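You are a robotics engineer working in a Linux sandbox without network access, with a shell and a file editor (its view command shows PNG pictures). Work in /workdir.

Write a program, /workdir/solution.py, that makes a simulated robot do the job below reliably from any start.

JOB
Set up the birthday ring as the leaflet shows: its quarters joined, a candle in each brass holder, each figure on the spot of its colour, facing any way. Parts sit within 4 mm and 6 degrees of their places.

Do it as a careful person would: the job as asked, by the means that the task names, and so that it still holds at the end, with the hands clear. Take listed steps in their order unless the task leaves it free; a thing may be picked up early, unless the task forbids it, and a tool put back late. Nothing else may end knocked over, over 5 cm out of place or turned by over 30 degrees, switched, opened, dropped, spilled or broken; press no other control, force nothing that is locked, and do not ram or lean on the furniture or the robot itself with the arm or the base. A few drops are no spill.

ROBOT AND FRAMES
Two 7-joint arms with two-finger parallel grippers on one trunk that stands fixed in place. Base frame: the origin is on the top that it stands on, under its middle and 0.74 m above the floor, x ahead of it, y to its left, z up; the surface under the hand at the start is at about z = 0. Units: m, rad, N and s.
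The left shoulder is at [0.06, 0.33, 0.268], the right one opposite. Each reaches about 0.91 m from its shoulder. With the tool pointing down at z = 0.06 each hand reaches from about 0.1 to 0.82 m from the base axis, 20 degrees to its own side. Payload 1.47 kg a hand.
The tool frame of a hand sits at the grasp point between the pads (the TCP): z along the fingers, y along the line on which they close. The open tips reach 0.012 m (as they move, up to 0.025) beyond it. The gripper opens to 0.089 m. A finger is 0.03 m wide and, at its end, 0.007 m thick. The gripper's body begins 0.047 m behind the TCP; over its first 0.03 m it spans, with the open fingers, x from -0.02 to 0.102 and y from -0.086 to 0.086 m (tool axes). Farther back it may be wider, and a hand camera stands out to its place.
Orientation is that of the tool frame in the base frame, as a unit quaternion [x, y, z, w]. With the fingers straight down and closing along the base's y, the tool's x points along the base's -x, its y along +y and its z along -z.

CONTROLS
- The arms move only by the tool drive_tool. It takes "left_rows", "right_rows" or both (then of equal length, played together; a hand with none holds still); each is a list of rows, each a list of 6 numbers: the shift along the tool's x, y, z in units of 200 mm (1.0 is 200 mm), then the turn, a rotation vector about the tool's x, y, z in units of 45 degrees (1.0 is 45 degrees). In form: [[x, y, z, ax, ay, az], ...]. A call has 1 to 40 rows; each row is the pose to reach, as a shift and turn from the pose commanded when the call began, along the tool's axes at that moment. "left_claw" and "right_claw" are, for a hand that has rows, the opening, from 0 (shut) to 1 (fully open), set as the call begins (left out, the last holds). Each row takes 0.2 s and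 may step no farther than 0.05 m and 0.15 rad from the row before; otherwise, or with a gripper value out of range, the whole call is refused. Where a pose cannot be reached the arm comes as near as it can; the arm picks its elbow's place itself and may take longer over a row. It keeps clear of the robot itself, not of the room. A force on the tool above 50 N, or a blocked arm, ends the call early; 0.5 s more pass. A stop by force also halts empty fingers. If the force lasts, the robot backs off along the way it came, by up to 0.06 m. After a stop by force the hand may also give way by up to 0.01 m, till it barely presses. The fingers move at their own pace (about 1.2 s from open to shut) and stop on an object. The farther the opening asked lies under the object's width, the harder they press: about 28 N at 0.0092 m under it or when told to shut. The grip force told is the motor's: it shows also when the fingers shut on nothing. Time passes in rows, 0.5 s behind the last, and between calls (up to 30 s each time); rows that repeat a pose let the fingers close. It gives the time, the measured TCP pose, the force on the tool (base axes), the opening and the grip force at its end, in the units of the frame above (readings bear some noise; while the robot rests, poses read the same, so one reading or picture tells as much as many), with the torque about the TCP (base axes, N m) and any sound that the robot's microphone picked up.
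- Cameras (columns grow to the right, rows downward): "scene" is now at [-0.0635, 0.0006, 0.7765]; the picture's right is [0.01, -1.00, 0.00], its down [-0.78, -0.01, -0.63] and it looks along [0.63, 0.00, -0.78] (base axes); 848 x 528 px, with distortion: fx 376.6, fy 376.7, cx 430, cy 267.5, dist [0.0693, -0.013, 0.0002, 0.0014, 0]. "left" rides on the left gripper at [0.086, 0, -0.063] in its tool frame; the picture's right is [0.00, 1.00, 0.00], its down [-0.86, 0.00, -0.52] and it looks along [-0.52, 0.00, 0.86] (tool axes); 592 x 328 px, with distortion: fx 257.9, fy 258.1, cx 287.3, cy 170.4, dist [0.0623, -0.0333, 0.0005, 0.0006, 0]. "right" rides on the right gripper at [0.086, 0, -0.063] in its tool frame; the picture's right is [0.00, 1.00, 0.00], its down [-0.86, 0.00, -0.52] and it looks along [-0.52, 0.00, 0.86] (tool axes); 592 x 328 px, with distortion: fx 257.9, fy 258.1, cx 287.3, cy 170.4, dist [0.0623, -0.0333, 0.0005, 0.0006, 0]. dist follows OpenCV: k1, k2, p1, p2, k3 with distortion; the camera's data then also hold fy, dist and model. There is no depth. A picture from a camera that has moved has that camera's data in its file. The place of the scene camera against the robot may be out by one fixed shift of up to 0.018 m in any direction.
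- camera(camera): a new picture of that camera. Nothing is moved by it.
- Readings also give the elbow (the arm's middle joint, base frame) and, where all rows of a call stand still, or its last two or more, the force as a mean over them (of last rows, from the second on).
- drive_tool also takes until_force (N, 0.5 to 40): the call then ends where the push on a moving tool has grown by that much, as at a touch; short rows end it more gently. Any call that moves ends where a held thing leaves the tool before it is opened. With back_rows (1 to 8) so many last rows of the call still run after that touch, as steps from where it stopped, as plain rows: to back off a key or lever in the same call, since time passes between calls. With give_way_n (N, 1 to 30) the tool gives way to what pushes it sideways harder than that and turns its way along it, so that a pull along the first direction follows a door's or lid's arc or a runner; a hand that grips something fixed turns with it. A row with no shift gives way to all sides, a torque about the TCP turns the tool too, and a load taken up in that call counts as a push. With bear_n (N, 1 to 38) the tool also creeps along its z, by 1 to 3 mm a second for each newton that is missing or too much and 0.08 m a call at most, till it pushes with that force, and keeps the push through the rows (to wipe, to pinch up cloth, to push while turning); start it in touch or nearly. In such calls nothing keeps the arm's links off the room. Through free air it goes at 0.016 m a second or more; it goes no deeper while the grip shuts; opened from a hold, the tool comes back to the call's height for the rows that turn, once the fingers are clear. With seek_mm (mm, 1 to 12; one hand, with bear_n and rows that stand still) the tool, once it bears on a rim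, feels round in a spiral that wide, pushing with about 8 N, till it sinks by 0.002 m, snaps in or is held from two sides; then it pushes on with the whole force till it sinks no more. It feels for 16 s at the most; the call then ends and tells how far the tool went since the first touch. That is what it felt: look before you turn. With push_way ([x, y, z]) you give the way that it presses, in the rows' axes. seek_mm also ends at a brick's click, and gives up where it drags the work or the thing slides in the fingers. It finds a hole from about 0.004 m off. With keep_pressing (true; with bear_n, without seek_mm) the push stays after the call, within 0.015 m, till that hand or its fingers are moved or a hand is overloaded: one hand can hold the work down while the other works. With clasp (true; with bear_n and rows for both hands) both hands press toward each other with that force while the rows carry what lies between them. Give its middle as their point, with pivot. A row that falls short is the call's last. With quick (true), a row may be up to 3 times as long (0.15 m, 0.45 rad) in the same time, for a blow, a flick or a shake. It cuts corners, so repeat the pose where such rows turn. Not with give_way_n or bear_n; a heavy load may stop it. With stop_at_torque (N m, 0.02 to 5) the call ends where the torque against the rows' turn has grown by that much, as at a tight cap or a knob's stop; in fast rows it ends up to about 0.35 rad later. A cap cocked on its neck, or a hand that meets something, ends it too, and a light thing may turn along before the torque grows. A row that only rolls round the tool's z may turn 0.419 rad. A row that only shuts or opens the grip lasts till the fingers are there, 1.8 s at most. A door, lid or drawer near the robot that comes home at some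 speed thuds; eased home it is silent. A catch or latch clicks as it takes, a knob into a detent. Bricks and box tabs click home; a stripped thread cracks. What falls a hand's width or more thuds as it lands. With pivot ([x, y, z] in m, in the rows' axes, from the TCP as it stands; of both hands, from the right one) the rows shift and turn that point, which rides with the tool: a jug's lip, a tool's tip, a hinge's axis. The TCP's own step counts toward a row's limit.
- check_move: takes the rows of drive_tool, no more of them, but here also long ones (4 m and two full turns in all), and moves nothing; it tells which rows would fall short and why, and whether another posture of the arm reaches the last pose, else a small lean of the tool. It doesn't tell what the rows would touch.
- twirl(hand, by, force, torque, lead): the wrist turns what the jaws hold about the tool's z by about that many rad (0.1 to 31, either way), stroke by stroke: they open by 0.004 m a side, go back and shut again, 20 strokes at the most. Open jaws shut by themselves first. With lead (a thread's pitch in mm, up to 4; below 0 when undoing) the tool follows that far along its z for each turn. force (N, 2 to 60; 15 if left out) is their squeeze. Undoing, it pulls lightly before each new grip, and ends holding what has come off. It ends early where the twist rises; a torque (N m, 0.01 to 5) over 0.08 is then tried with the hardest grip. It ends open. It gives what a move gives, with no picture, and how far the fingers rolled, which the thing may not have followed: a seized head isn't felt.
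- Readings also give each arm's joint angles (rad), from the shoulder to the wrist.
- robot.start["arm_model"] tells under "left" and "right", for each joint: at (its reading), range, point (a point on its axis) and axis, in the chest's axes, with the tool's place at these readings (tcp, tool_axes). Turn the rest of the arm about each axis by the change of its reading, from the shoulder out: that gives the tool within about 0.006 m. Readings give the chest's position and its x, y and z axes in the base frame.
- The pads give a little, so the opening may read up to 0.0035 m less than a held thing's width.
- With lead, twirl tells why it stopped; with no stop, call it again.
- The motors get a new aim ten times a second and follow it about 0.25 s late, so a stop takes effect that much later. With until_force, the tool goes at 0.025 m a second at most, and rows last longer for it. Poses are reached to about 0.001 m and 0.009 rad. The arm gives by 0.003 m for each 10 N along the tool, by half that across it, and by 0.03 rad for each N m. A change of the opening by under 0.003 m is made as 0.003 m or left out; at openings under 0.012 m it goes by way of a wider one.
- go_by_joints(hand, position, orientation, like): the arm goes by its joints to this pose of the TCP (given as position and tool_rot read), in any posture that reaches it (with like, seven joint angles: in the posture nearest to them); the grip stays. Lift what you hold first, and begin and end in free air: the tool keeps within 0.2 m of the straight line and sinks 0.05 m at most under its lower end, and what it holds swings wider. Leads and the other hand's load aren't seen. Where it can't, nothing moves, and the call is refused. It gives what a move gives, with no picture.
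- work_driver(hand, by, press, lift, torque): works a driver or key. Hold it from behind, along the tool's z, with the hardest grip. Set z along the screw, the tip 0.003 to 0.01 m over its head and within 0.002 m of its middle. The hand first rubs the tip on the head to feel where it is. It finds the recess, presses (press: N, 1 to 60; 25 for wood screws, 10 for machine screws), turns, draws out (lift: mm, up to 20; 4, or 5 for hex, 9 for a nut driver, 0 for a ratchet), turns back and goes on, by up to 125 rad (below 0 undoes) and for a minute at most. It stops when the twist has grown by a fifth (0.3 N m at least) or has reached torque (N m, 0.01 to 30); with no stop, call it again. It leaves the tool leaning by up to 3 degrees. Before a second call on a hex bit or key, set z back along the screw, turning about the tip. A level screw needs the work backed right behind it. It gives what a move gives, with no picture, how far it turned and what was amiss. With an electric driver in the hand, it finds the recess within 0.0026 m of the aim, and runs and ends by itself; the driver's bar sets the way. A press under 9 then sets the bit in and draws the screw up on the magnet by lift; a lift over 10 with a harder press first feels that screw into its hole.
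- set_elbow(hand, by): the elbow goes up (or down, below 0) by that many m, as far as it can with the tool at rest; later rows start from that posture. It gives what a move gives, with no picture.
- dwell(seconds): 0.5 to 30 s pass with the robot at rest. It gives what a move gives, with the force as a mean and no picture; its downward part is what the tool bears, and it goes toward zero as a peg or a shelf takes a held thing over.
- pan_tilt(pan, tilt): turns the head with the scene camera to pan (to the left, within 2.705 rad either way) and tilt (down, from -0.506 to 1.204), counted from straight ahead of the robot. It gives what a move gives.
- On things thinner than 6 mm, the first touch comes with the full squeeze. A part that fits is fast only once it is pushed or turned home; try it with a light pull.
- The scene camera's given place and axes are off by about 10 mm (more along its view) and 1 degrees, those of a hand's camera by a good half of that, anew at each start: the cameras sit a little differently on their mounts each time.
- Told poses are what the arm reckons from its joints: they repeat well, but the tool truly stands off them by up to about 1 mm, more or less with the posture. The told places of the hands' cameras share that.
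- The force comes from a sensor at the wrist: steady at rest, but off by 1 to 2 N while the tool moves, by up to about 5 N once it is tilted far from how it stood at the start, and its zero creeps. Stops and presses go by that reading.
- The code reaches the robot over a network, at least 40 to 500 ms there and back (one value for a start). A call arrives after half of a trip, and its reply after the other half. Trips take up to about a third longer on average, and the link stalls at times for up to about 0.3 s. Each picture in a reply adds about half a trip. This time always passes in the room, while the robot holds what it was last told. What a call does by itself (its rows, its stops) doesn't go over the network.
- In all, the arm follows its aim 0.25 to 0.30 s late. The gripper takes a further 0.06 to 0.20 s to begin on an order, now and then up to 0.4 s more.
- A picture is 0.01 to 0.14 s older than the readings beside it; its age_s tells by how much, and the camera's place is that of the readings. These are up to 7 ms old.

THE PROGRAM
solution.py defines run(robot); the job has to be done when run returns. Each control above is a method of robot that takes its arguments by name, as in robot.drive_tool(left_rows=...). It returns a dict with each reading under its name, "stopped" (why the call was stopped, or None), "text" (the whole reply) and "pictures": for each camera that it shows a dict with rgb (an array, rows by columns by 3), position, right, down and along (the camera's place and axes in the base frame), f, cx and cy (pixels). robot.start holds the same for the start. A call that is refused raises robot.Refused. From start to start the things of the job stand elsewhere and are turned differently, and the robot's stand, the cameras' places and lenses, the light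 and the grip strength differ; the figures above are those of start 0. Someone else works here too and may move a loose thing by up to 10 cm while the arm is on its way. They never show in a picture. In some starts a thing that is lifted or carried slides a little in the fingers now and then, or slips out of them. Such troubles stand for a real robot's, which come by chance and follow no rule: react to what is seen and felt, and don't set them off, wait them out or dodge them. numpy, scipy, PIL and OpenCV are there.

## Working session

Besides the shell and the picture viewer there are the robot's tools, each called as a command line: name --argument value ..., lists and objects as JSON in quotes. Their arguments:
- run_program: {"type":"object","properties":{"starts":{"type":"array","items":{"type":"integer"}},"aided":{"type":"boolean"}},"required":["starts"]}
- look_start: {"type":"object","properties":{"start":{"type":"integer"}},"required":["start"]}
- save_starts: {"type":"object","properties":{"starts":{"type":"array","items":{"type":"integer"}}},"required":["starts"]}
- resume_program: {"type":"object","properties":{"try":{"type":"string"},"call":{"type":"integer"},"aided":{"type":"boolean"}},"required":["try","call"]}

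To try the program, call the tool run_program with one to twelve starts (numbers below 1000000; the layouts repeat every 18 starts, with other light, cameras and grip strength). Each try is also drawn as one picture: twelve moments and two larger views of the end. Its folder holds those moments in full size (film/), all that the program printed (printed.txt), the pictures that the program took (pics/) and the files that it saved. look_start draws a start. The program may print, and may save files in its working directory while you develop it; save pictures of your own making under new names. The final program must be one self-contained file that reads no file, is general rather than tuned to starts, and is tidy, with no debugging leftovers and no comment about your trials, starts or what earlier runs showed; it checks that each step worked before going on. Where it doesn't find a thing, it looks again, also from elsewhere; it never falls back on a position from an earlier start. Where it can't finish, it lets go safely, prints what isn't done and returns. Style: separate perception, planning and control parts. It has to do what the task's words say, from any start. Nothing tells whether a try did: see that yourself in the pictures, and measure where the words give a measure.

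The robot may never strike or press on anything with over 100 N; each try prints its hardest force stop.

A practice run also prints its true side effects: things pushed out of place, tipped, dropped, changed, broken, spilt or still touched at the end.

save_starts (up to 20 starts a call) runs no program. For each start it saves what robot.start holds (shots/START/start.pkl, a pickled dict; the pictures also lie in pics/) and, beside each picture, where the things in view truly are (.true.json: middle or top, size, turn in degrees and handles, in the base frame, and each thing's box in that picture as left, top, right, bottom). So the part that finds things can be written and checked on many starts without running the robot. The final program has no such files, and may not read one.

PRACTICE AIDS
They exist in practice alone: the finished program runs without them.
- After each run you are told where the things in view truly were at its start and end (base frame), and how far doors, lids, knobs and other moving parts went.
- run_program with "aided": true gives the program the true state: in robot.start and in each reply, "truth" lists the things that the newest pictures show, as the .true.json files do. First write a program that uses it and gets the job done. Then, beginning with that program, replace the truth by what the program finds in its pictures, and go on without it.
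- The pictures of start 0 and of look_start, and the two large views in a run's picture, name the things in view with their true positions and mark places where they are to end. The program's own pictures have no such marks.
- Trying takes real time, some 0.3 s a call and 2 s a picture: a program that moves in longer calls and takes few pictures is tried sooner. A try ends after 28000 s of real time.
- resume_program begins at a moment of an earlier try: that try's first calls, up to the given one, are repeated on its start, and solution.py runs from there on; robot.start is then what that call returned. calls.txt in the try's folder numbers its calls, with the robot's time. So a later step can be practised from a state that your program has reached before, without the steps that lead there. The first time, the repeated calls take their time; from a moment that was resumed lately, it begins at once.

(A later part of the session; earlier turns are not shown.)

View /workdir/v/b.png

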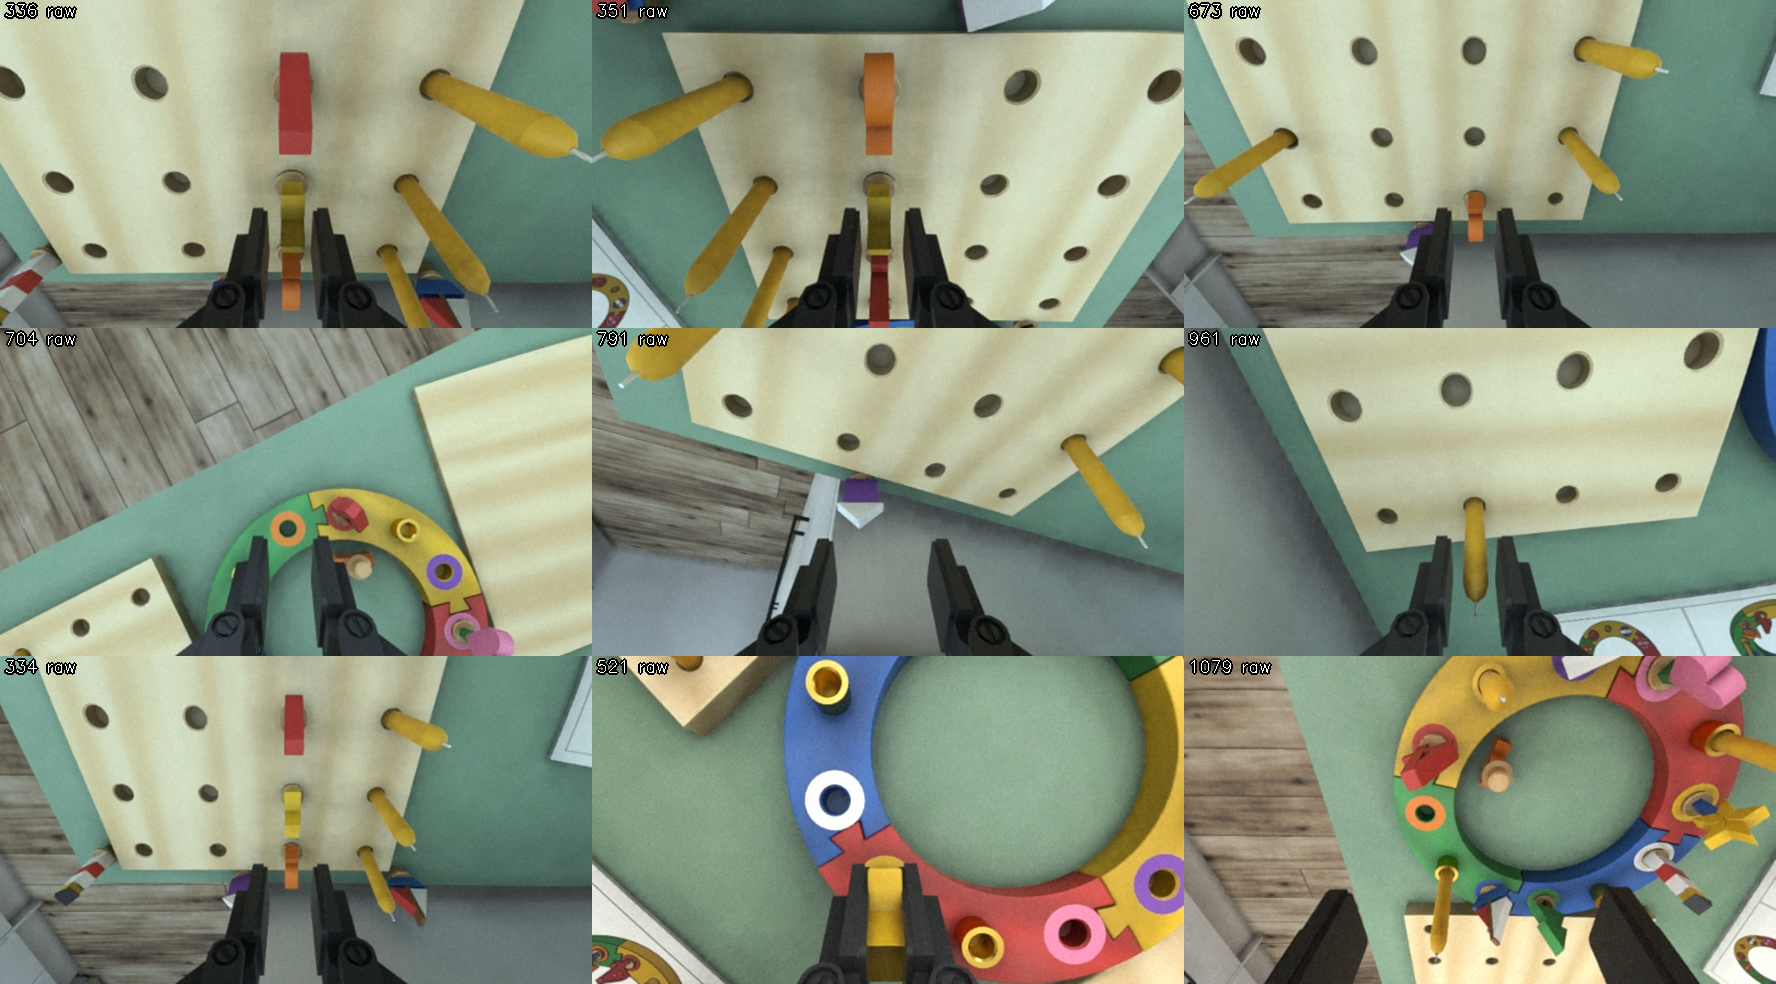

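View /workdir/v/a.png

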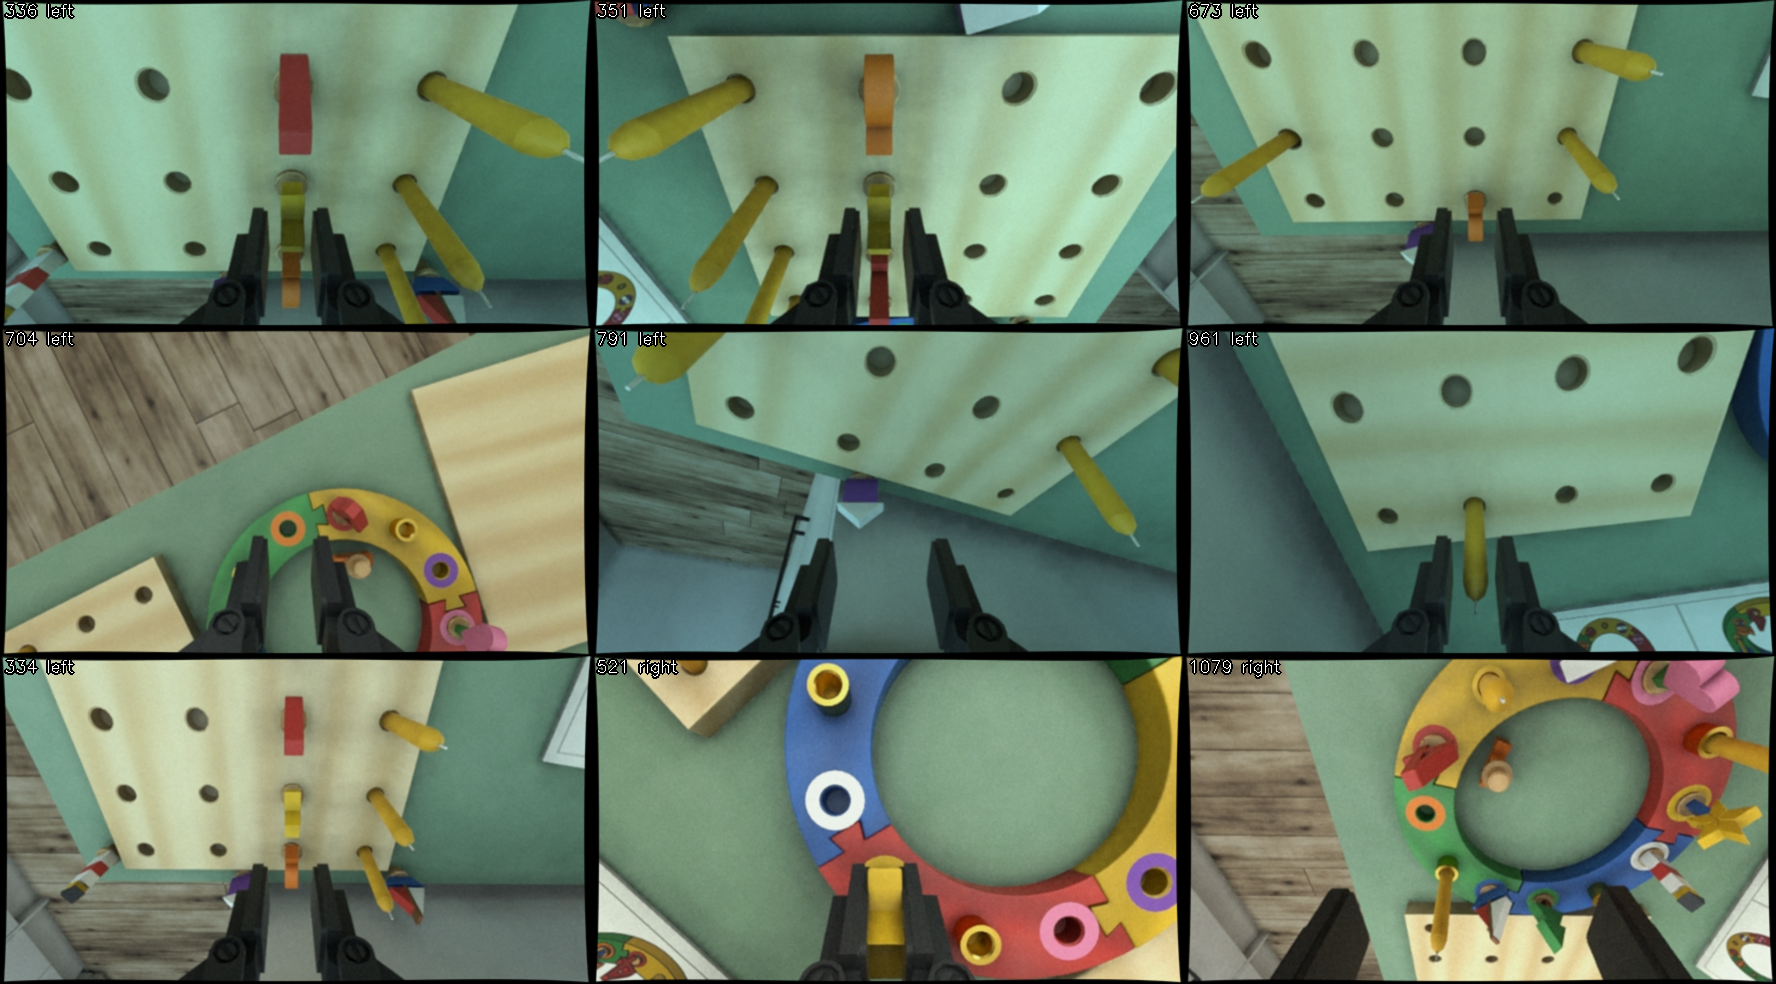

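```bash
cd /workdir; ls; wc -l src/*.py; cat src/h_space.py
```

```text
bak
boot.py
build.py
cal0.pkl
cal0.py
cal1.pkl
cal1.py
cals.pkl
core.py
dev.py
dv.py
e1.py
log.txt
meas.py
mk_arm.py
mont.py
pics
pv.py
rec.py
replay.py
run_survey.py
runs
shots
sm.py
solution.py
src
start0
sub.py
t1.py
t10.py
t11.py
t12.py
t13.py
t14.py
t15.py
t16.py
t17.py
t18.py
t19.py
t2.py
t20.py
t21.py
t22.py
t23.py
t24.py
t25.py
t26.py
t27.py
t28.py
t29.py
t3.py
t30.py
t31.py
t32.py
t33.py
t34.py
t35.py
t36.py
t37.py
t38.py
t4.py
t5.py
t6.py
t7.py
t8.py
t9.py
t_all.sh
t_cal.py
t_find.py
t_leaf.py
t_model.py
t_plan.py
t_planall.sh
train.py
util.py
v
x_arm.py
x_cnt.py
x_exit.py
x_ins.py
    22 src/a_head.py
   517 src/b_geom.py
    49 src/c_colours.py
   328 src/d_view.py
   140 src/e_search.py
   191 src/f_scene.py
    80 src/g_grasp.py
   217 src/h_space.py
   313 src/i_plan.py
   165 src/k_arm.py
   147 src/l_look.py
   185 src/m_handle.py
   157 src/n_job.py
  2511 total


# =============================================================================
# Planning: free space
# =============================================================================

LEAST_GAP = 1.5 * MM
FOREARM_ROOM, ELBOW_ROOM = 0.068, 0.013
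BLOCKER_COST = 8
# What is let fall within this distance of the table's edge may go over it.
BRINK = 0.08


class Surroundings:
    """Distances from a moving shape to the things of a scene."""

    def __init__(self, scene, without=()):
        self.table = scene.furniture["table"]
        things = scene.things(without)
        self.fixed = [(thing, inverse(thing.T)) for thing in things if thing.kind in FURNITURE]
        self.parts = [thing for thing in things if thing.kind not in FURNITURE]
        self.points = [apply(part.T, part.shape.probes) for part in self.parts]
        self.middles = np.array([part.middle for part in self.parts]).reshape(-1, 3)
        self.radii = np.array([part.shape.radius for part in self.parts])

    def measure(self, shape, T, gaps, far=0.02, only_loose=False):
        """Lowers each thing's entry in gaps to its distance from the shape."""
        local, found = inverse(T), {}
        near = shape.solid_distances(apply(local, self.middles)).min(1) < self.radii + far
        for index in np.flatnonzero(near):
            if not (only_loose and self.parts[index].placed):
                found[self.parts[index]] = shape.distance(apply(local, self.points[index]), far)
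        if not only_loose:
            points = apply(T, shape.probes)
            found[self.table] = points[:, 2].min()
            for thing, own in self.fixed:
                found[thing] = thing.shape.distance(apply(own, points), far)
        for thing, gap in found.items():
            gaps[thing] = min(gap, gaps.get(thing, far))
        return gaps

    def measure_arm(self, kinematics, joints, gaps):
        """Lowers the furniture's entries in gaps to their distances from an arm's links."""
        upper_arm, forearm = kinematics.links(joints)
        for thing, own in self.fixed:
            gap = thing.shape.box_distance(apply(own, forearm)) - FOREARM_ROOM
            if thing.kind == "leaflet":
                edges = apply(inverse(upper_arm) @ thing.T, thing.shape.probes)
                gap = min(gap, upper_arm_shape().distance(edges) - kinematics.margin)
            gaps[thing] = min(gap, gaps.get(thing, gap))
        return gaps

    def elbow_room(self, kinematics, joints):
        """How far an arm's links are from the furniture; far below nil if the joints are strained."""
        if joints is None or not kinematics.at_ease(joints, 0.2):
            return -1
        return min(self.measure_arm(kinematics, joints, {}).values())

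    def posture(self, kinematics, T):
        """The joints for a pose, with the elbow swung aside if the furniture is near; None if there are none."""
        plain = kinematics.posture(T)
        if plain is None or self.elbow_room(kinematics, plain) >= ELBOW_ROOM:
            return plain
        rolled = [kinematics.rolled(T, plain, plain[2] + roll) for roll in (0, -0.3, 0.3, -0.6, 0.6)]
        return max(rolled, key=lambda joints: min(self.elbow_room(kinematics, joints), ELBOW_ROOM) // MM)


def crowding(gaps, wish):
    """The cost of coming nearer to things than wished, and the loose parts that would be hit."""
    cost, blockers = 0, []
    for thing, gap in gaps.items():
        if gap >= LEAST_GAP:
            cost += (0.3 if thing.kind == "table" else 2) * max(0, 1 - gap / wish) ** 2
        elif thing.kind in FURNITURE or thing.placed:
            return np.inf, []
        else:
            cost += BLOCKER_COST * (1.5 if thing.kind == "candle" else 1)
            blockers.append(thing)
    return cost, blockers


def elbow_cost(room):
    """The cost of bringing an arm's links near the furniture; it is steep, as their shape is only roughly known."""
    return 7 * max(0, 1 - room / ELBOW_ROOM) ** 2 if room > LEAST_GAP else np.inf


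@dataclass
class Access:
    """Tool poses from where a part is taken or released out into the open, and the arm's joints there."""
    way: list
    posture: np.ndarray
    cost: float
    blockers: list


def find_access(around, kinematics, tool, grasp, shape, budget=np.inf):
    """The cheapest way into a tool pose and out again, with the part or without; None if too dear."""
    def measure(T, gaps, lifted):
        around.measure(grasp.hand, T, gaps)
        if lifted:
            near = around.measure(shape, T @ inverse(grasp.T), {})
            gaps.update({thing: min(gap + 3 * MM, gaps.get(thing, 1)) for thing, gap in near.items()})
        return crowding(gaps, 8 * MM)[0] < budget

    first, gaps = [shifted(tool, rise * UP) for rise in (0, 0.012, 0.024)], {}
    if not measure(tool, gaps, False):
        return None
    joints = around.posture(kinematics, tool)
    if joints is None:
        return None
    room = around.elbow_room(kinematics, joints)
    if not (elbow_cost(room) < budget and measure(first[1], gaps, False) and measure(first[2], gaps, True)):
        return None
    home, inward = polar(-0.3, kinematics.heading(tool[:3, 3])), -unit(around.table.offsets(tool[:3, 3], BRINK))
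    best = None
    for extra, direction in ((0, UP + inward), (0, UP + inward / 2), (0, UP),
                             (0.1, UP - tool[:3, 2]), (0.2, UP + home), (0.2, -tool[:3, 2]))[0 if inward.any() else 2:]:
        way, along = first + [shifted(first[-1], unit(direction) * 0.018 * k) for k in (1, 2, 3, 4)], dict(gaps)
        extra += 8 * np.linalg.norm(around.table.offsets(way[-1][:3, 3], BRINK))
        if best and best.cost <= crowding(gaps, 8 * MM)[0] + elbow_cost(room) + extra:
            continue
        top = kinematics.solve(way[-1], joints)
        extra += elbow_cost(min(room, around.elbow_room(kinematics, top)))
        if extra < budget and all(measure(T, along, True) for T in way[3:]):
            cost, blockers = crowding(along, 8 * MM)
            if cost + extra < (best.cost if best else budget):
                best = Access(way, top, cost + extra, blockers)
    return best


def find_route(around, kinematics, start, end, carried):
    """Postures that lead from one to another clear of the scene, with the joints moving evenly; or None.

    carried lists the shapes that move along, each with its pose in the tool frame.
    """
    def measure(joints, gaps):
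        tool = kinematics.forward(joints)[0]
        for shape, local in carried:
            around.measure(shape, tool @ local, gaps)
        return around.measure_arm(kinematics, joints, gaps)

    def raised(joints, height):
        """The posture with the arm tipped back at the shoulder till the tool is about so high."""
        tool = kinematics.forward(joints)[0][:3, 3]
        return joints - np.eye(7)[1] * max(0, height - tool[2]) / np.linalg.norm(tool - kinematics.shoulder)

    def cost_of(corners):
        gaps = {}
        for first, last in zip([start] + corners, corners):
            for joints in kinematics.between(first, last, 0.025):
                measure(joints, gaps)
            cost, blockers = crowding(gaps, 18 * MM)
            if blockers or cost >= best[0]:
                return np.inf
        return cost

    hub = (start[0] + end[0]) / 2, 0.15, 0, 1.75, 0, 1.25
    detours = [[]] + [[raised(start, height), raised(end, height)] for height in (0.16, 0.2, 0.25, 0.3)]
    for height in (0.2, 0, 0.3):
        turning = [np.r_[hub, joints[6]] for joints in (start, end)]
        detours.append([raised(start, height), *turning, raised(end, height)])
    best = np.inf, None
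    for index, corners in enumerate(detours):
        if best[0] <= 0.15 * (index + 1):
            break
        best = min(best, (cost_of(corners + [end]) + 0.15 * index, corners + [end]), key=lambda pair: pair[0])
    return best[1]


def find_viewpoints(around, kinematics, view, point, count):
    """Tool poses from which a camera, of which a view is given, sees a point from several sides."""
    heading, found = kinematics.heading(point), []
    for roll in np.arange(-140, 141, 20) * DEG:
        for height, back in ((0.15, 0), (0.19, 0), (0.16, 0.05), (0.2, 0.09), (0.2, -0.07), (0.26, 0.15)):
            T = pose(np.r_[point[:2], height] - polar(back, heading), tool_axes(heading + roll))
            joints = around.posture(kinematics, T) if view.would_frame(T, point) else None
            if (elbow_cost(around.elbow_room(kinematics, joints)) < 1
                    and min(around.measure(hand_shape(89), T, {}).values()) > 0.015):
                found.append(T)
                break
    picks = np.unique((np.arange(count) + 0.5) * len(found) // count) if found else []
    return [found[int(index)] for index in picks]


class Floor:
    """A map of the level places on the table and on the quarters' board, and of the room round them."""
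    CELL = 4 * MM

    def __init__(self, scene, without=(), keep_off=NOWHERE):
        self.corner = WORK_AREA[0, :2] - 0.02
        size = np.int32((WORK_AREA[1, :2] + 0.02 - self.corner) / self.CELL)
        self.level = np.full(size, -1, np.float32)
        levels = {"table": 0, "quarter board": BOARD_HEIGHT}
        for thing in sorted([scene.furniture["table"], *scene.things(without)],
                            key=lambda thing: levels.get(thing.kind, 1)):
            for corners in thing.shape.solid_corners:
                cells = (apply(thing.T, corners)[:, 1::-1] - self.corner[::-1]) / self.CELL
                cv2.fillConvexPoly(self.level, cv2.convexHull(np.int32(cells)), levels.get(thing.kind, -1))
        self.level[self.cells(keep_off)] = self.level[[0, -1]] = self.level[:, [0, -1]] = -1
        self.room = sum(ndimage.distance_transform_edt(self.level == np.float32(level))
                        for level in levels.values()) * self.CELL

    def cells(self, points):
        index = np.clip(np.int32((points[..., :2] - self.corner) / self.CELL), 0, np.array(self.level.shape) - 1)
        return index[..., 0], index[..., 1]

    def spots(self, shape, attitude, yaws):
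        """Resting poses of a shape all over the level places, and the room round each."""
        places = np.argwhere(self.room[::5, ::5] > 0.02) * 5 * self.CELL + self.corner
        turns = np.array([rot_z(yaw) @ attitude for yaw in yaws])
        outline = shape.probes[::1 + len(shape.probes) // 60] - shape.middle
        room = self.room[self.cells(places[:, None, None] + (outline @ turns.transpose(0, 2, 1))[..., :2])]
        poses = np.tile(np.eye(4), (len(places), len(turns), 1, 1))
        poses[..., :3, :3] = turns
        poses[..., :2, 3] = places[:, None] - (turns @ shape.middle)[:, :2]
        poses[..., 2, 3] = self.level[self.cells(places)][:, None] - (shape.corners @ attitude[2]).min()
        return poses.reshape(-1, 4, 4), room.min(2).ravel()
```

```bash
cd /workdir; cat src/a_head.py src/b_geom.py src/c_colours.py
```

```text
"""Sets up the wooden birthday ring in the order of its leaflet.

The file has five parts: geometry (models of the parts and of the robot),
perception (colours, pose fitting, search), planning (grasps, free space, the
ring's site), control (guarded moves, pick, insert) and the job itself.
Lengths are in metres and angles in radians, but outlines are given in mm.
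"""
import itertools
from dataclasses import dataclass, field
from functools import lru_cache

import cv2
import numpy as np
from scipy import ndimage
from scipy.spatial import ConvexHull
from scipy.spatial.transform import Rotation

MM = 1e-3
DEG = np.pi / 180
UP = np.array([0.0, 0.0, 1.0])
NOWHERE = np.empty((0, 3))


# =============================================================================
# Geometry: poses
# =============================================================================

def rotation(vector):
    """Rotation matrix of a rotation vector."""
    return cv2.Rodrigues(np.asarray(vector, float))[0]


def rotation_vector(matrix):
    return Rotation.from_matrix(matrix).as_rotvec()


def rot_x(angle):
    return rotation([angle, 0, 0])


def rot_y(angle):
    return rotation([0, angle, 0])


def rot_z(angle):
    return rotation([0, 0, angle])


def pose(position=(0, 0, 0), axes=None):
    """A 4 x 4 pose from a position and a rotation matrix."""
    result = np.eye(4)
    result[:3, 3] = position
    if axes is not None:
        result[:3, :3] = axes
    return result


def inverse(T):
    return pose(-T[:3, :3].T @ T[:3, 3], T[:3, :3].T)


def apply(T, points):
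    return np.asarray(points) @ T[:3, :3].T + T[:3, 3]


def shifted(T, shift):
    return pose(T[:3, 3] + shift, T[:3, :3])


def turned(T, vector, about):
    """The pose turned by a rotation vector about a point."""
    turn = rotation(vector)
    return pose(about + turn @ (T[:3, 3] - about), turn @ T[:3, :3])


def unit(vector):
    vector = np.asarray(vector, float)
    return vector / (np.linalg.norm(vector, axis=-1, keepdims=True) + 1e-12)


def wrap(angle):
    return (angle + np.pi) % (2 * np.pi) - np.pi


def swing(start, end):
    """The shortest rotation vector that takes one direction to another."""
    axis = np.cross(start, end)
    if np.linalg.norm(axis) < 1e-9 and np.dot(start, end) < 0:
        return np.pi * unit(np.cross(start, [0.6, 0.8, 0.1]))
    return unit(axis) * np.arctan2(np.linalg.norm(axis), np.dot(start, end))


def aligned(T, goal):
    """The pose moved to the goal's place and swung to its axis, without a spin about that."""
    return pose(goal[:3, 3], rotation(swing(T[:3, 2], goal[:3, 2])) @ T[:3, :3])


def line(start, end, step, turn=0.13):
    """Poses in even steps along the straight way from one pose to another."""
    shift, vector = (end - start)[:3, 3], rotation_vector(end[:3, :3] @ start[:3, :3].T)
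    count = 1 + int(max(np.linalg.norm(shift) / step, np.linalg.norm(vector) / turn))
    return [pose(start[:3, 3] + share * shift, rotation(share * vector) @ start[:3, :3])
            for share in np.arange(1, count + 1) / count]


def difference(first, second, point):
    """How far a point moves, and by what angle, between two poses of one thing."""
    motion = second @ inverse(first)
    return np.linalg.norm(apply(motion, point) - point), np.linalg.norm(rotation_vector(motion[:3, :3]))


def tilt_of(T):
    """The angle between a part's axis and the vertical."""
    return np.arccos(np.clip(T[2, 2], -1, 1))


def yaw_of(T):
    return np.arctan2(T[1, 0], T[0, 0])


def polar(radius, angle):
    return np.array([radius * np.cos(angle), radius * np.sin(angle), 0.0])


def tool_axes(azimuth, lean=(0, 0, 0)):
    """Fingers down and the camera towards the azimuth, then leant by a level rotation vector."""
    return rotation(lean) @ rot_z(azimuth) @ np.diag([1.0, -1.0, -1.0])


def azimuth_and_lean(T):
    """The inverse of tool_axes."""
    lean = swing(-UP, T[:3, 2])
    return yaw_of(rotation(-lean) @ T[:3, :3]), lean


SPINS = np.array([pose(axes=rot_z(degrees * DEG)) for degrees in range(0, 360, 15)])


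# =============================================================================
# Geometry: shapes as unions of convex solids
# =============================================================================

MATERIALS = ("red", "green", "blue", "yellow", "orange", "pink", "purple", "white", "brass",
             "bore", "wax", "brown", "wood", "board", "table", "floor", "black", "hole")
MATERIAL = {name: index for index, name in enumerate(MATERIALS)}


class Shape:
    """Convex solids, each given as (material, corners in mm), with samples of edges and faces."""

    def __init__(self, solids, spacing=1.5 * MM, sidedness=1):
        self.sidedness = sidedness
        hulls = [ConvexHull(np.array(corners, float) * MM) for _, corners in solids]
        planes = [np.unique(hull.equations.round(7), axis=0) for hull in hulls]
        self.materials = np.array([MATERIAL[material] for material, _ in solids])
        self.planes = np.concatenate(planes)
        self.first_plane = np.cumsum([0] + [len(block) for block in planes[:-1]])
        self.solid_corners = [hull.points[hull.vertices] for hull in hulls]
        self.corners = np.concatenate(self.solid_corners)
        self.middle = (self.corners.min(0) + self.corners.max(0)) / 2
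        self.half_size = self.corners.max(0) - self.middle
        self.radius = np.linalg.norm(self.corners - self.middle, axis=1).max()
        self._sample_edges(hulls, spacing)
        self._sample_faces(hulls, 2 * spacing)
        outline = np.concatenate([self.corners, self.edge_points])
        cells = np.floor(outline / min(2 * spacing, 5 * MM))
        self.probes = outline[np.unique(cells, axis=0, return_index=True)[1]]

    def _sample_edges(self, hulls, spacing):
        rows = []
        for index, hull in enumerate(hulls):
            normals = hull.equations[:, :3]
            for face, side in itertools.product(range(len(normals)), range(3)):
                other = hull.neighbors[face, side]
                if other < face or normals[face] @ normals[other] > 0.9999:
                    continue
                a, b = hull.points[np.delete(hull.simplices[face], side)]
                count = max(1, round(np.linalg.norm(b - a) / spacing))
                for share in (np.arange(count) + 0.5) / count:
                    rows.append([*(a + share * (b - a)), *unit(b - a),
                                 *normals[face], *normals[other], index])
        rows = np.array(rows)
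        points, first, second = rows[:, :3], rows[:, 6:9], rows[:, 9:12]
        material = self.materials[rows[:, 12].astype(int)]
        seam = np.zeros(len(rows), bool)
        for probe in (points + 2e-5 * (first - second), points + 2e-5 * (second - first)):
            seam |= ((self.solid_distances(probe) < 0)
                     & (self.materials == material[:, None])).any(1)
        self.edge_points, self.edge_tangents = points[~seam], rows[~seam, 3:6]
        self.edge_normals = first[~seam], second[~seam]
        self.edge_materials = material[~seam]

    def _sample_faces(self, hulls, spacing):
        corners = np.concatenate([hull.points[hull.simplices] for hull in hulls])
        normals = np.concatenate([hull.equations[:, :3] for hull in hulls])
        materials = np.repeat(self.materials, [len(hull.simplices) for hull in hulls])
        sides = corners[:, 1:] - corners[:, :1]
        areas = np.cumsum(np.linalg.norm(np.cross(sides[:, 0], sides[:, 1]), axis=1) / 2)
        steps = np.arange(0.5, areas[-1] / spacing ** 2)
        face = np.searchsorted(areas, steps * spacing ** 2)
        shares = np.outer(steps, [0.754877666, 0.569840291]) % 1
        shares = np.where(shares.sum(1, keepdims=True) > 1, 1 - shares, shares)
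        points = corners[face, 0] + np.einsum("nk,nkd->nd", shares, sides[face])
        bare = self.solid_distances(points + 2e-5 * normals[face]).min(1) > 0
        self.face_points, self.face_normals = points[bare], normals[face][bare]
        self.face_materials = materials[face][bare]

    def solid_distances(self, points):
        """For each point and solid a lower bound of their distance, negative inside."""
        heights = points @ self.planes[:, :3].T + self.planes[:, 3]
        return np.maximum.reduceat(heights, self.first_plane, axis=1)

    def distance(self, points, far=0.03):
        """A lower bound of the distance to the nearest point, up to far."""
        points = points[(np.abs(points - self.middle) < self.half_size + far).all(1)]
        return min(far, self.solid_distances(points).min()) if len(points) else far

    def box_distance(self, points):
        """The distance to the nearest point, for a shape that is made of boxes."""
        heights = np.maximum(points @ self.planes[:, :3].T + self.planes[:, 3], 0)
        return np.sqrt(np.add.reduceat(heights ** 2, self.first_plane, axis=1).min())

    def cast(self, origin, directions):
        """For rays in the shape's frame: where each enters (inf if it misses) and the material."""
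        slope = (directions @ self.planes[:, :3].T).astype(np.float32)
        height = (self.planes[:, :3] @ origin + self.planes[:, 3]).astype(np.float32)
        slope[slope == 0] = 1e-12
        reach = -height / slope
        enter = np.maximum.reduceat(np.where(slope < 0, reach, 0), self.first_plane, axis=1)
        leave = np.minimum.reduceat(np.where(slope > 0, reach, np.inf), self.first_plane, axis=1)
        enter[enter >= leave] = np.inf
        depth = enter.min(1)
        return depth, np.where(np.isfinite(depth), self.materials[enter.argmin(1)], -1)


def circle(radius, middle=(0, 0), count=24):
    angles = np.arange(count) * 2 * np.pi / count
    return np.c_[np.cos(angles), np.sin(angles)] * radius + middle


def prism(outline, low, high):
    return [(x, y, z) for x, y in outline for z in (low, high)]


def box(xs, ys, zs):
    return list(itertools.product(xs, ys, zs))


def cutout(outline):
    """A piece of a figure: an outline in x and z, as thick as the figures are."""
    return [(x, y, z) for x, z in outline for y in (-6, 6)]


def taper(low, low_half_width, high, high_half_width):
    return cutout([(-low_half_width, low), (low_half_width, low),
                   (-high_half_width, high), (high_half_width, high)])


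# =============================================================================
# Geometry: the parts of the birthday ring
# =============================================================================

RING_INNER, RING_MIDDLE, RING_OUTER = 85.6 * MM, 110 * MM, 134.4 * MM
RING_HEIGHT, BOARD_HEIGHT = 20 * MM, 9 * MM
PEG_LENGTH = 14 * MM
HOLDER_HEIGHT = 29 * MM
CANDLE_SEAT = 15 * MM
FIGURE_THICKNESS = 12 * MM

# Each quarter's place in the ring, and the spots beside its tenon and beside its socket.
QUARTERS = {"blue": (0, "green", "white"), "red": (90 * DEG, "yellow", "pink"),
            "green": (-90 * DEG, "orange", "blue"), "yellow": (180 * DEG, "purple", "red")}
# The colour of each figure's spot, in the order of the leaflet.
FIGURES = {"star": "yellow", "boat": "blue", "tree": "green", "lighthouse": "white",
           "house": "purple", "four": "red", "heart": "pink", "fish": "orange"}

FURNITURE = ("table", "counter", "leaflet", "peg board", "quarter board")
# The floors of the holes in each kind of thing that has any.
HOLES = {"peg board": np.array(box((-111, -37, 37, 111), (-93, -31, 31, 93), (6,))) * MM,
         "holder": np.array([CANDLE_SEAT * UP]),
         **dict.fromkeys(QUARTERS, np.array([polar(RING_MIDDLE, degrees * DEG) for degrees in (-30, 30, 0)])
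                         + (RING_HEIGHT - PEG_LENGTH) * UP)}


def quarter_solids(colour):
    """A quarter about the ring's centre, with x through its middle and the tenon at -45 degrees."""
    def arc(radius, degrees):
        return polar(radius / MM, degrees * DEG)[:2]

    def at_end(degrees, outline):
        return [rot_z(degrees * DEG)[:2, :2] @ point for point in outline]

    inner, outer = RING_INNER / MM, RING_OUTER / MM
    bounds = np.linspace(-41, 37, 17)
    slices = [[arc(RING_INNER, degrees), arc(RING_OUTER, degrees)] for degrees in bounds]
    outlines = [first + second for first, second in zip(slices, slices[1:])]
    socket_floor = at_end(45, [(inner - 0.9, -12.3), (outer - 0.5, -12.3)])
    outlines += [
        slices[0] + at_end(-45, [(inner, 0.6), (outer, 0.6)]),
        at_end(-45, [(103.6, 0.6), (116.4, 0.6), (119.3, -10.7), (100.7, -10.7)]),
        slices[-1] + socket_floor,
        socket_floor[:1] + at_end(45, [(inner, -0.6), (102.4, -0.6), (99.3, -12.3)]),
        socket_floor[1:] + at_end(45, [(outer, -0.6), (117.6, -0.6), (120.7, -12.3)])]
    solids = [(colour, prism(outline, 0, 20)) for outline in outlines]
    for degrees, spot in zip((-30, 30), QUARTERS[colour][1:]):
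        solids.append((spot, prism(circle(17, arc(RING_MIDDLE, degrees), 40), 20, 20.05)))
    for degrees in (-30, 0, 30):
        solids.append(("hole", prism(circle(9, arc(RING_MIDDLE, degrees)), 19, 20.1)))
    return solids


def figure_solids(name):
    """A figure over the foot of its peg, with x along its width."""
    def star_point(angle):
        corners = [(0, 0), (8.6, -36 * DEG), (20.6, 0), (8.6, 36 * DEG)]
        return cutout([polar(radius, angle + off)[:2] + (0, 45.5) for radius, off in corners])

    def heart_half(side):
        return cutout([*circle(10.5, (8.3 * side, 50)), (0, 25.2)])

    def stem(colour, height):
        return colour, box((-4, 4), (-5.9, 5.9), (17, height))

    bodies = {
        "star": [stem("blue", 38)] + [("yellow", star_point((90 + 72 * k) * DEG)) for k in range(5)],
        "boat": [("blue", taper(17, 12, 29.5, 19.8)), ("brown", taper(29.5, 2, 71, 2)),
                 ("red", cutout([(-2, 33.4), (-16.1, 33.4), (-2, 61.2)])),
                 ("white", cutout([(2, 33.4), (18.7, 33.4), (2, 69)]))],
        "tree": [stem("brown", 27), ("green", taper(27, 18.6, 46, 7)),
                 ("green", taper(46, 13.4, 71, 0))],
        "lighthouse": [("white", taper(17, 12, 32, 9.6)), ("red", taper(32, 9.6, 44, 8.3)),
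                       ("white", taper(44, 8.3, 58, 6.8)), ("yellow", taper(58, 5, 66, 5)),
                       ("black", taper(66, 8, 75, 0))],
        "house": [("purple", taper(17, 14, 43, 14)), ("white", taper(43, 18.4, 61, 0))],
        "four": [("red", box((-9.8, -0.8), (-6, 6), (17, 71))), ("red", taper(31, 18, 39, 18)),
                 ("red", cutout([(-0.8, 71), (-0.8, 56.5), (10, 39), (18, 39)]))],
        "heart": [stem("green", 31), ("pink", heart_half(-1)), ("pink", heart_half(1))],
        "fish": [stem("blue", 31), ("orange", cutout(circle((14.7, 12), (-5.3, 41)))),
                 ("orange", cutout([(7, 41), (20, 29.5), (20, 52.5)]))]}
    return [("wood", prism(circle(7.3), 0, 14)), ("wood", prism(circle(11), 14, 17))] + bodies[name]


def round_solids(name):
    """A holder or a candle over its foot."""
    if name == "holder":
        return [("brass", prism(circle(7.3), 0, 14)), ("brass", prism(circle(10.5), 14, 29)),
                ("bore", prism(circle(7.1), 29, 29.05))]
    return [("wax", prism(circle(6), 0, 80) + prism(circle(4.6), 80, 85.5)
             + prism(circle(1.5), 80, 90))]


def furniture_solids(name):
    """The boards about their middles, the leaflet over its foot, the rest about the table's far left corner."""
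    return {
        "table": [("table", box((-900, 0), (-860, 0), (-0.3, 0)))],
        "counter": [("white", box((-900, -171), (25, 500), (-100, 145))),
                    ("white", box((-900, -152), (7, 500), (145, 170))),
                    ("black", box((-900, -152), (75, 500), (170, 600)))],
        "leaflet": [("white", [(x, y, z) for x, z in ((0, 0), (-150, 270), (-150, 0)) for y in (-215, 215)])],
        "quarter board": [("board", box((-149, 149), (-114, 114), (0, 9)))],
        "peg board": [("board", box((-139, 139), (-118, 118), (0, 20)))]
        + [("hole", prism(circle(8, hole / MM, 12), 19, 20.1)) for hole in HOLES["peg board"][:, :2]]}[name]


@lru_cache(maxsize=None)
def shape_of(kind):
    if kind in FURNITURE:
        return Shape(furniture_solids(kind), 4 * MM if "board" in kind else 10 * MM)
    if kind in QUARTERS:
        return Shape(quarter_solids(kind), 2 * MM)
    return Shape(figure_solids(kind)) if kind in FIGURES else Shape(round_solids(kind), sidedness=0)


@dataclass(eq=False)
class Part:
    """A part of the set: its kind, its pose (None while it is lost) and whether it is in place."""
    kind: str
    T: np.ndarray = None
    placed: bool = False
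    last_seen: np.ndarray = None

    def forget(self):
        self.last_seen, self.T, self.placed = self.middle, None, False

    @property
    def shape(self):
        return shape_of(self.kind)

    @property
    def middle(self):
        return apply(self.T, self.shape.middle)

    @property
    def upright(self):
        return tilt_of(self.T) < 20 * DEG

    def offsets(self, points, inset=0):
        """The level ways to points from the nearest places of the box round this thing, less an inset."""
        local, half = apply(inverse(self.T), points) - self.shape.middle, self.shape.half_size - inset
        return (local - np.clip(local, -half, half)) * (1, 1, 0) @ self.T[:3, :3].T


# =============================================================================
# Geometry: the robot
# =============================================================================

MAX_GAP = 0.0888
PAD_HALF_WIDTH = 15.5 * MM
CAMERA_PLACE = np.array([0.086, 0, -0.063])


def fingertip_reach(gap):
    """How far the fingertips lie beyond the TCP; the linkage swings them out as they close."""
    return 0.012 + 0.055 * (np.sqrt(1 - ((gap / 2 - 0.009) / 0.055) ** 2) - 0.764)


@lru_cache(maxsize=None)
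def hand_shape(gap_mm, fingers_only=False):
    """The gripper, its camera and the flange in the tool frame, at an opening in whole mm."""
    tip, half = fingertip_reach(gap_mm * MM) / MM, gap_mm / 2
    solids = []
    for side in (-1, 1):
        def slab(half_width, outline):
            return [(x, side * y, z) for x in (-half_width, half_width) for y, z in outline]

        pad = [(half, tip - 39), (half + 7, tip - 39), (half, tip - 2), (half + 7, tip - 2)]
        solids += [slab(15.5, pad) + slab(13.5, [(half, tip), (half + 7, tip)]),
                   slab(8.5, [(half + y, tip - z) for y in (7, 13.5) for z in (8, 42)]),
                   slab(15, [(half + 1, tip - 39), (half + 16, tip - 39), (half + 18, tip - 46),
                             (min(half + 20, 45), -50), (min(half + 2, 30), -50)])]
        if not fingers_only:
            elbow = min(half + 51, half * 0.75 + 55)
            solids.append(slab(10, [(half + 16, tip - 42), (half + 33, tip - 58), (half + 10, -50),
                                    (elbow, -37 - 0.013 * half ** 2), (elbow, -48 - 0.011 * half ** 2),
                                    (50, -62 - 0.55 * half)]))
    if not fingers_only:
        def section(back, front, half_width, z):
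            return [(x, y * side, z) for side in (-1, 1) for x, y in (
                (back, half_width - 14), (back + 10, half_width),
                (front - 10, half_width), (front, half_width - 14))]

        solids += [section(-22, 30, 47, -46) + section(-25, 33, 54, -56)
                   + section(-33, 36, 52, -105) + section(-39, 39, 45, -152),
                   box((-61, -25), (-18, 18), (-121, -81)),
                   [(x, y, z) for x, z in ((71, -78), (90, -99), (112, -86), (100, -64), (86, -66))
                    for y in (-16, 16)],
                   [(x, y, z) for x, z in ((35, -127), (35, -112), (80, -82), (86, -94))
                    for y in (-7, 7)],
                   prism(circle(41, count=12), -200, -150), box((-12, 12), (-55, 55), (-177, -152))]
    return Shape([("black", corners) for corners in solids], 5 * MM)


@lru_cache(maxsize=None)
def upper_arm_shape():
    """The upper arm, with x along it and y towards the trunk, where it bulges."""
    link = [(x, y, side * z) for x, half in ((0, 21), (130, 73), (290, 73)) for side in (-1, 1)
            for y, z in ((-50, half), (85, half), (107, half - 20))]
    return Shape([("white", link), ("white", box((20, 130), (0, 124), (-28, 28)))], 20 * MM)


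class Kinematics:
    """One arm's joints, from the model that the robot tells."""
    LEVERS = np.array([0.6, 0.6, 0.45, 0.5, 0.3, 0.3, 0.18])

    def __init__(self, model, chest):
        self.zero = np.array(model["at"])
        self.limits = np.array(model["range"])
        self.points = np.array(model["point"]) + chest
        self.axes = unit(model["axis"])
        self.tool = pose(np.array(model["tcp"]) + chest,
                         Rotation.from_matrix(np.array(model["tool_axes"]).T).as_matrix())
        self.shoulder, self.sense = self.points[0], np.sign(self.axes[0, 2])
        self.margin = 1.5 * MM

    def forward(self, joints):
        """The tool's pose, and a point on each joint's axis and that axis."""
        turn, shift = np.eye(3), np.zeros(3)
        points, axes = np.empty((7, 3)), np.empty((7, 3))
        for index, change in enumerate(joints - self.zero):
            points[index], axes[index] = turn @ self.points[index] + shift, turn @ self.axes[index]
            turn = turn @ rotation(self.axes[index] * change)
            shift = points[index] - turn @ self.points[index]
        return pose(shift, turn) @ self.tool, points, axes

    def heading(self, position):
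        return np.arctan2(*(position - self.shoulder)[1::-1])

    def solve(self, T, joints, swivel=1.0):
        """The nearest joints that reach a pose, as the arm picks them, or None; swivel weighs the upper arm's roll."""
        joints = np.array(joints, float)
        for _ in range(30):
            reached, points, axes = self.forward(joints)
            turn = cv2.Rodrigues(T[:3, :3] @ reached[:3, :3].T)[0].ravel()
            error = np.r_[T[:3, 3] - reached[:3, 3], 0.3 * turn]
            if np.abs(error).max() < 3e-4:
                return joints
            jacobian = np.c_[np.cross(axes, reached[:3, 3] - points), 0.3 * axes].T
            jacobian[:, 2] *= swivel
            step = jacobian.T @ np.linalg.solve(jacobian @ jacobian.T + 2e-4 * np.eye(6), error)
            step[2] *= swivel
            joints += step * min(1, 0.5 / np.abs(step).max())
        return None

    def posture(self, T):
        """The plain, elbow-up joints for a pose, or None where they come near a limit."""
        heading = self.heading(T[:3, 3])
        azimuth, lean = azimuth_and_lean(T)
        roll = wrap(azimuth - heading)
        joints = np.array([self.sense * heading, 0.3, 0, 1.9, 0, 0.95, -self.sense * roll])
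        steps = 1 + int(np.linalg.norm(lean) / (20 * DEG))
        for share in np.arange(1, steps + 1) / steps:
            axes = tool_axes(azimuth, share * lean)
            # The wrist's place is kept while the tool is leant, so that no step is out of reach.
            position = T[:3, 3] + 0.25 * (axes[:, 2] - T[:3, 2])
            joints = self.solve(pose(position, axes), joints, 0.3)
            if joints is None:
                return None
        return joints if self.at_ease(joints, 0.25) else None

    def rolled(self, T, joints, roll):
        """The joints for a pose with the upper arm at a given roll, which swings the elbow aside; or None."""
        return self.solve(T, np.r_[joints[:2], roll, joints[3:]], 0)

    def at_ease(self, joints, margin):
        """Whether all joints keep this far from their limits and the elbow from being stretched."""
        room = np.minimum(joints - self.limits[:, 0], self.limits[:, 1] - joints)
        return room.min() > margin and joints[3] > 0.4 + margin

    def links(self, joints):
        """The upper arm's pose, and points along the forearm and the wrist."""
        tool, points, axes = self.forward(joints)
        along, inward, flange = unit(points[2] - points[1]), self.sense * axes[1], apply(tool, (0, 0, -0.21))
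        return (pose(points[1], np.c_[along, inward, np.cross(along, inward)]),
                np.concatenate([np.linspace(points[3], points[5], 8), np.linspace(points[5], flange, 3)]))

    def between(self, start, end, step):
        """Postures in even steps from one to another, each of which moves the hand by about so much."""
        count = 1 + int(np.linalg.norm((end - start) * self.LEVERS) / step)
        return np.linspace(start, end, count + 1)[1:]

# =============================================================================
# Perception: colours and views
# =============================================================================

# The materials' colours as clusters of colour_features, in thousandths: the
# mean, and the lower triangle of the covariance's Cholesky root.
COLOURS = (
    ("red", (667, -232, 4511), (128, -20, 108, -47, -13, 215)),
    ("red", (841, -173, 4489), (83, -15, 62, -71, 115, 159)),
    ("green", (-483, -602, 4270), (136, 20, 52, -53, 87, 171)),
    ("green", (-583, -493, 4735), (52, 38, 60, 32, 51, 100)),
    ("blue", (-328, 297, 4235), (144, -72, 54, 85, 50, 194)),
    ("blue", (-385, 380, 4781), (66, -11, 35, -5, -23, 109)),
    ("yellow", (164, -972, 4935), (27, -39, 116, -50, 38, 120)),
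    ("yellow", (215, -1113, 4497), (32, -47, 155, -64, -12, 191)),
    ("orange", (445, -629, 4914), (59, -38, 69, -40, 14, 103)),
    ("orange", (562, -787, 4544), (44, -59, 74, -69, 3, 144)),
    ("pink", (448, 150, 5162), (45, 3, 30, -76, 39, 106)),
    ("pink", (461, 64, 4824), (75, 44, 61, -2, 22, 167)),
    ("purple", (337, 544, 4861), (38, 51, 61, -7, 13, 84)),
    ("purple", (326, 383, 4450), (63, 70, 84, -42, -12, 157)),
    ("white", (-5, -109, 4932), (48, -19, 34, 77, -8, 158)),
    ("white", (-24, -64, 5394), (27, -16, 32, -47, 73, 119)),
    ("brass", (138, -704, 4928), (76, -94, 84, -217, 45, 165)),
    ("brass", (77, -831, 4287), (94, -51, 184, 11, 113, 194)),
    ("brass", (281, -1071, 4476), (37, -33, 72, 11, 35, 166)),
    ("brass", (354, -1817, 4113), (45, -185, 157, -97, 45, 98)),
    ("brass", (1029, -920, 3903), (235, -3, 201, -189, 51, 109)),
    ("brass", (-438, -1230, 3926), (116, -10, 214, 55, 68, 134)),
    ("brass", (-261, -148, 3991), (114, -139, 169, 97, 91, 143)),
    ("brass", (-150, -330, 3780), (90, -90, 80, 8, 8, 230)),
    ("brass", (243, -689, 3556), (100, -118, 103, -83, -26, 240)),
    ("bore", (544, -911, 3324), (82, 118, 276, -67, -186, 79)),
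    ("bore", (460, -1400, 3790), (100, -100, 224, -50, -130, 160)),
    ("bore", (330, -1150, 4250), (80, -100, 150, -100, 20, 200)),
    ("wax", (256, -1021, 4674), (32, -8, 54, -61, -13, 118)),
    ("wax", (225, -854, 4756), (37, -43, 89, -83, -20, 153)),
    ("wax", (222, -940, 4350), (28, -10, 75, -30, -60, 340)),
    ("brown", (252, -324, 4514), (68, -45, 71, -167, 207, 169)),
    ("wood", (162, -339, 4723), (36, -13, 44, -30, 21, 215)),
    ("board", (72, -263, 5232), (29, -17, 30, -45, 45, 117)),
    ("board", (41, -332, 4605), (38, -16, 35, 4, 34, 148)),
    ("table", (-206, -186, 4960), (22, 4, 22, 19, 27, 103)),
    ("table", (-197, -180, 4621), (25, 4, 23, -10, -12, 135)),
    ("floor", (74, -177, 4901), (36, -27, 32, -72, -3, 143)),
    ("black", (-14, -83, 3940), (37, -10, 48, -15, 54, 180)),
    ("black", (-12, -208, 4564), (126, -60, 114, -134, 154, 336)),
)
```

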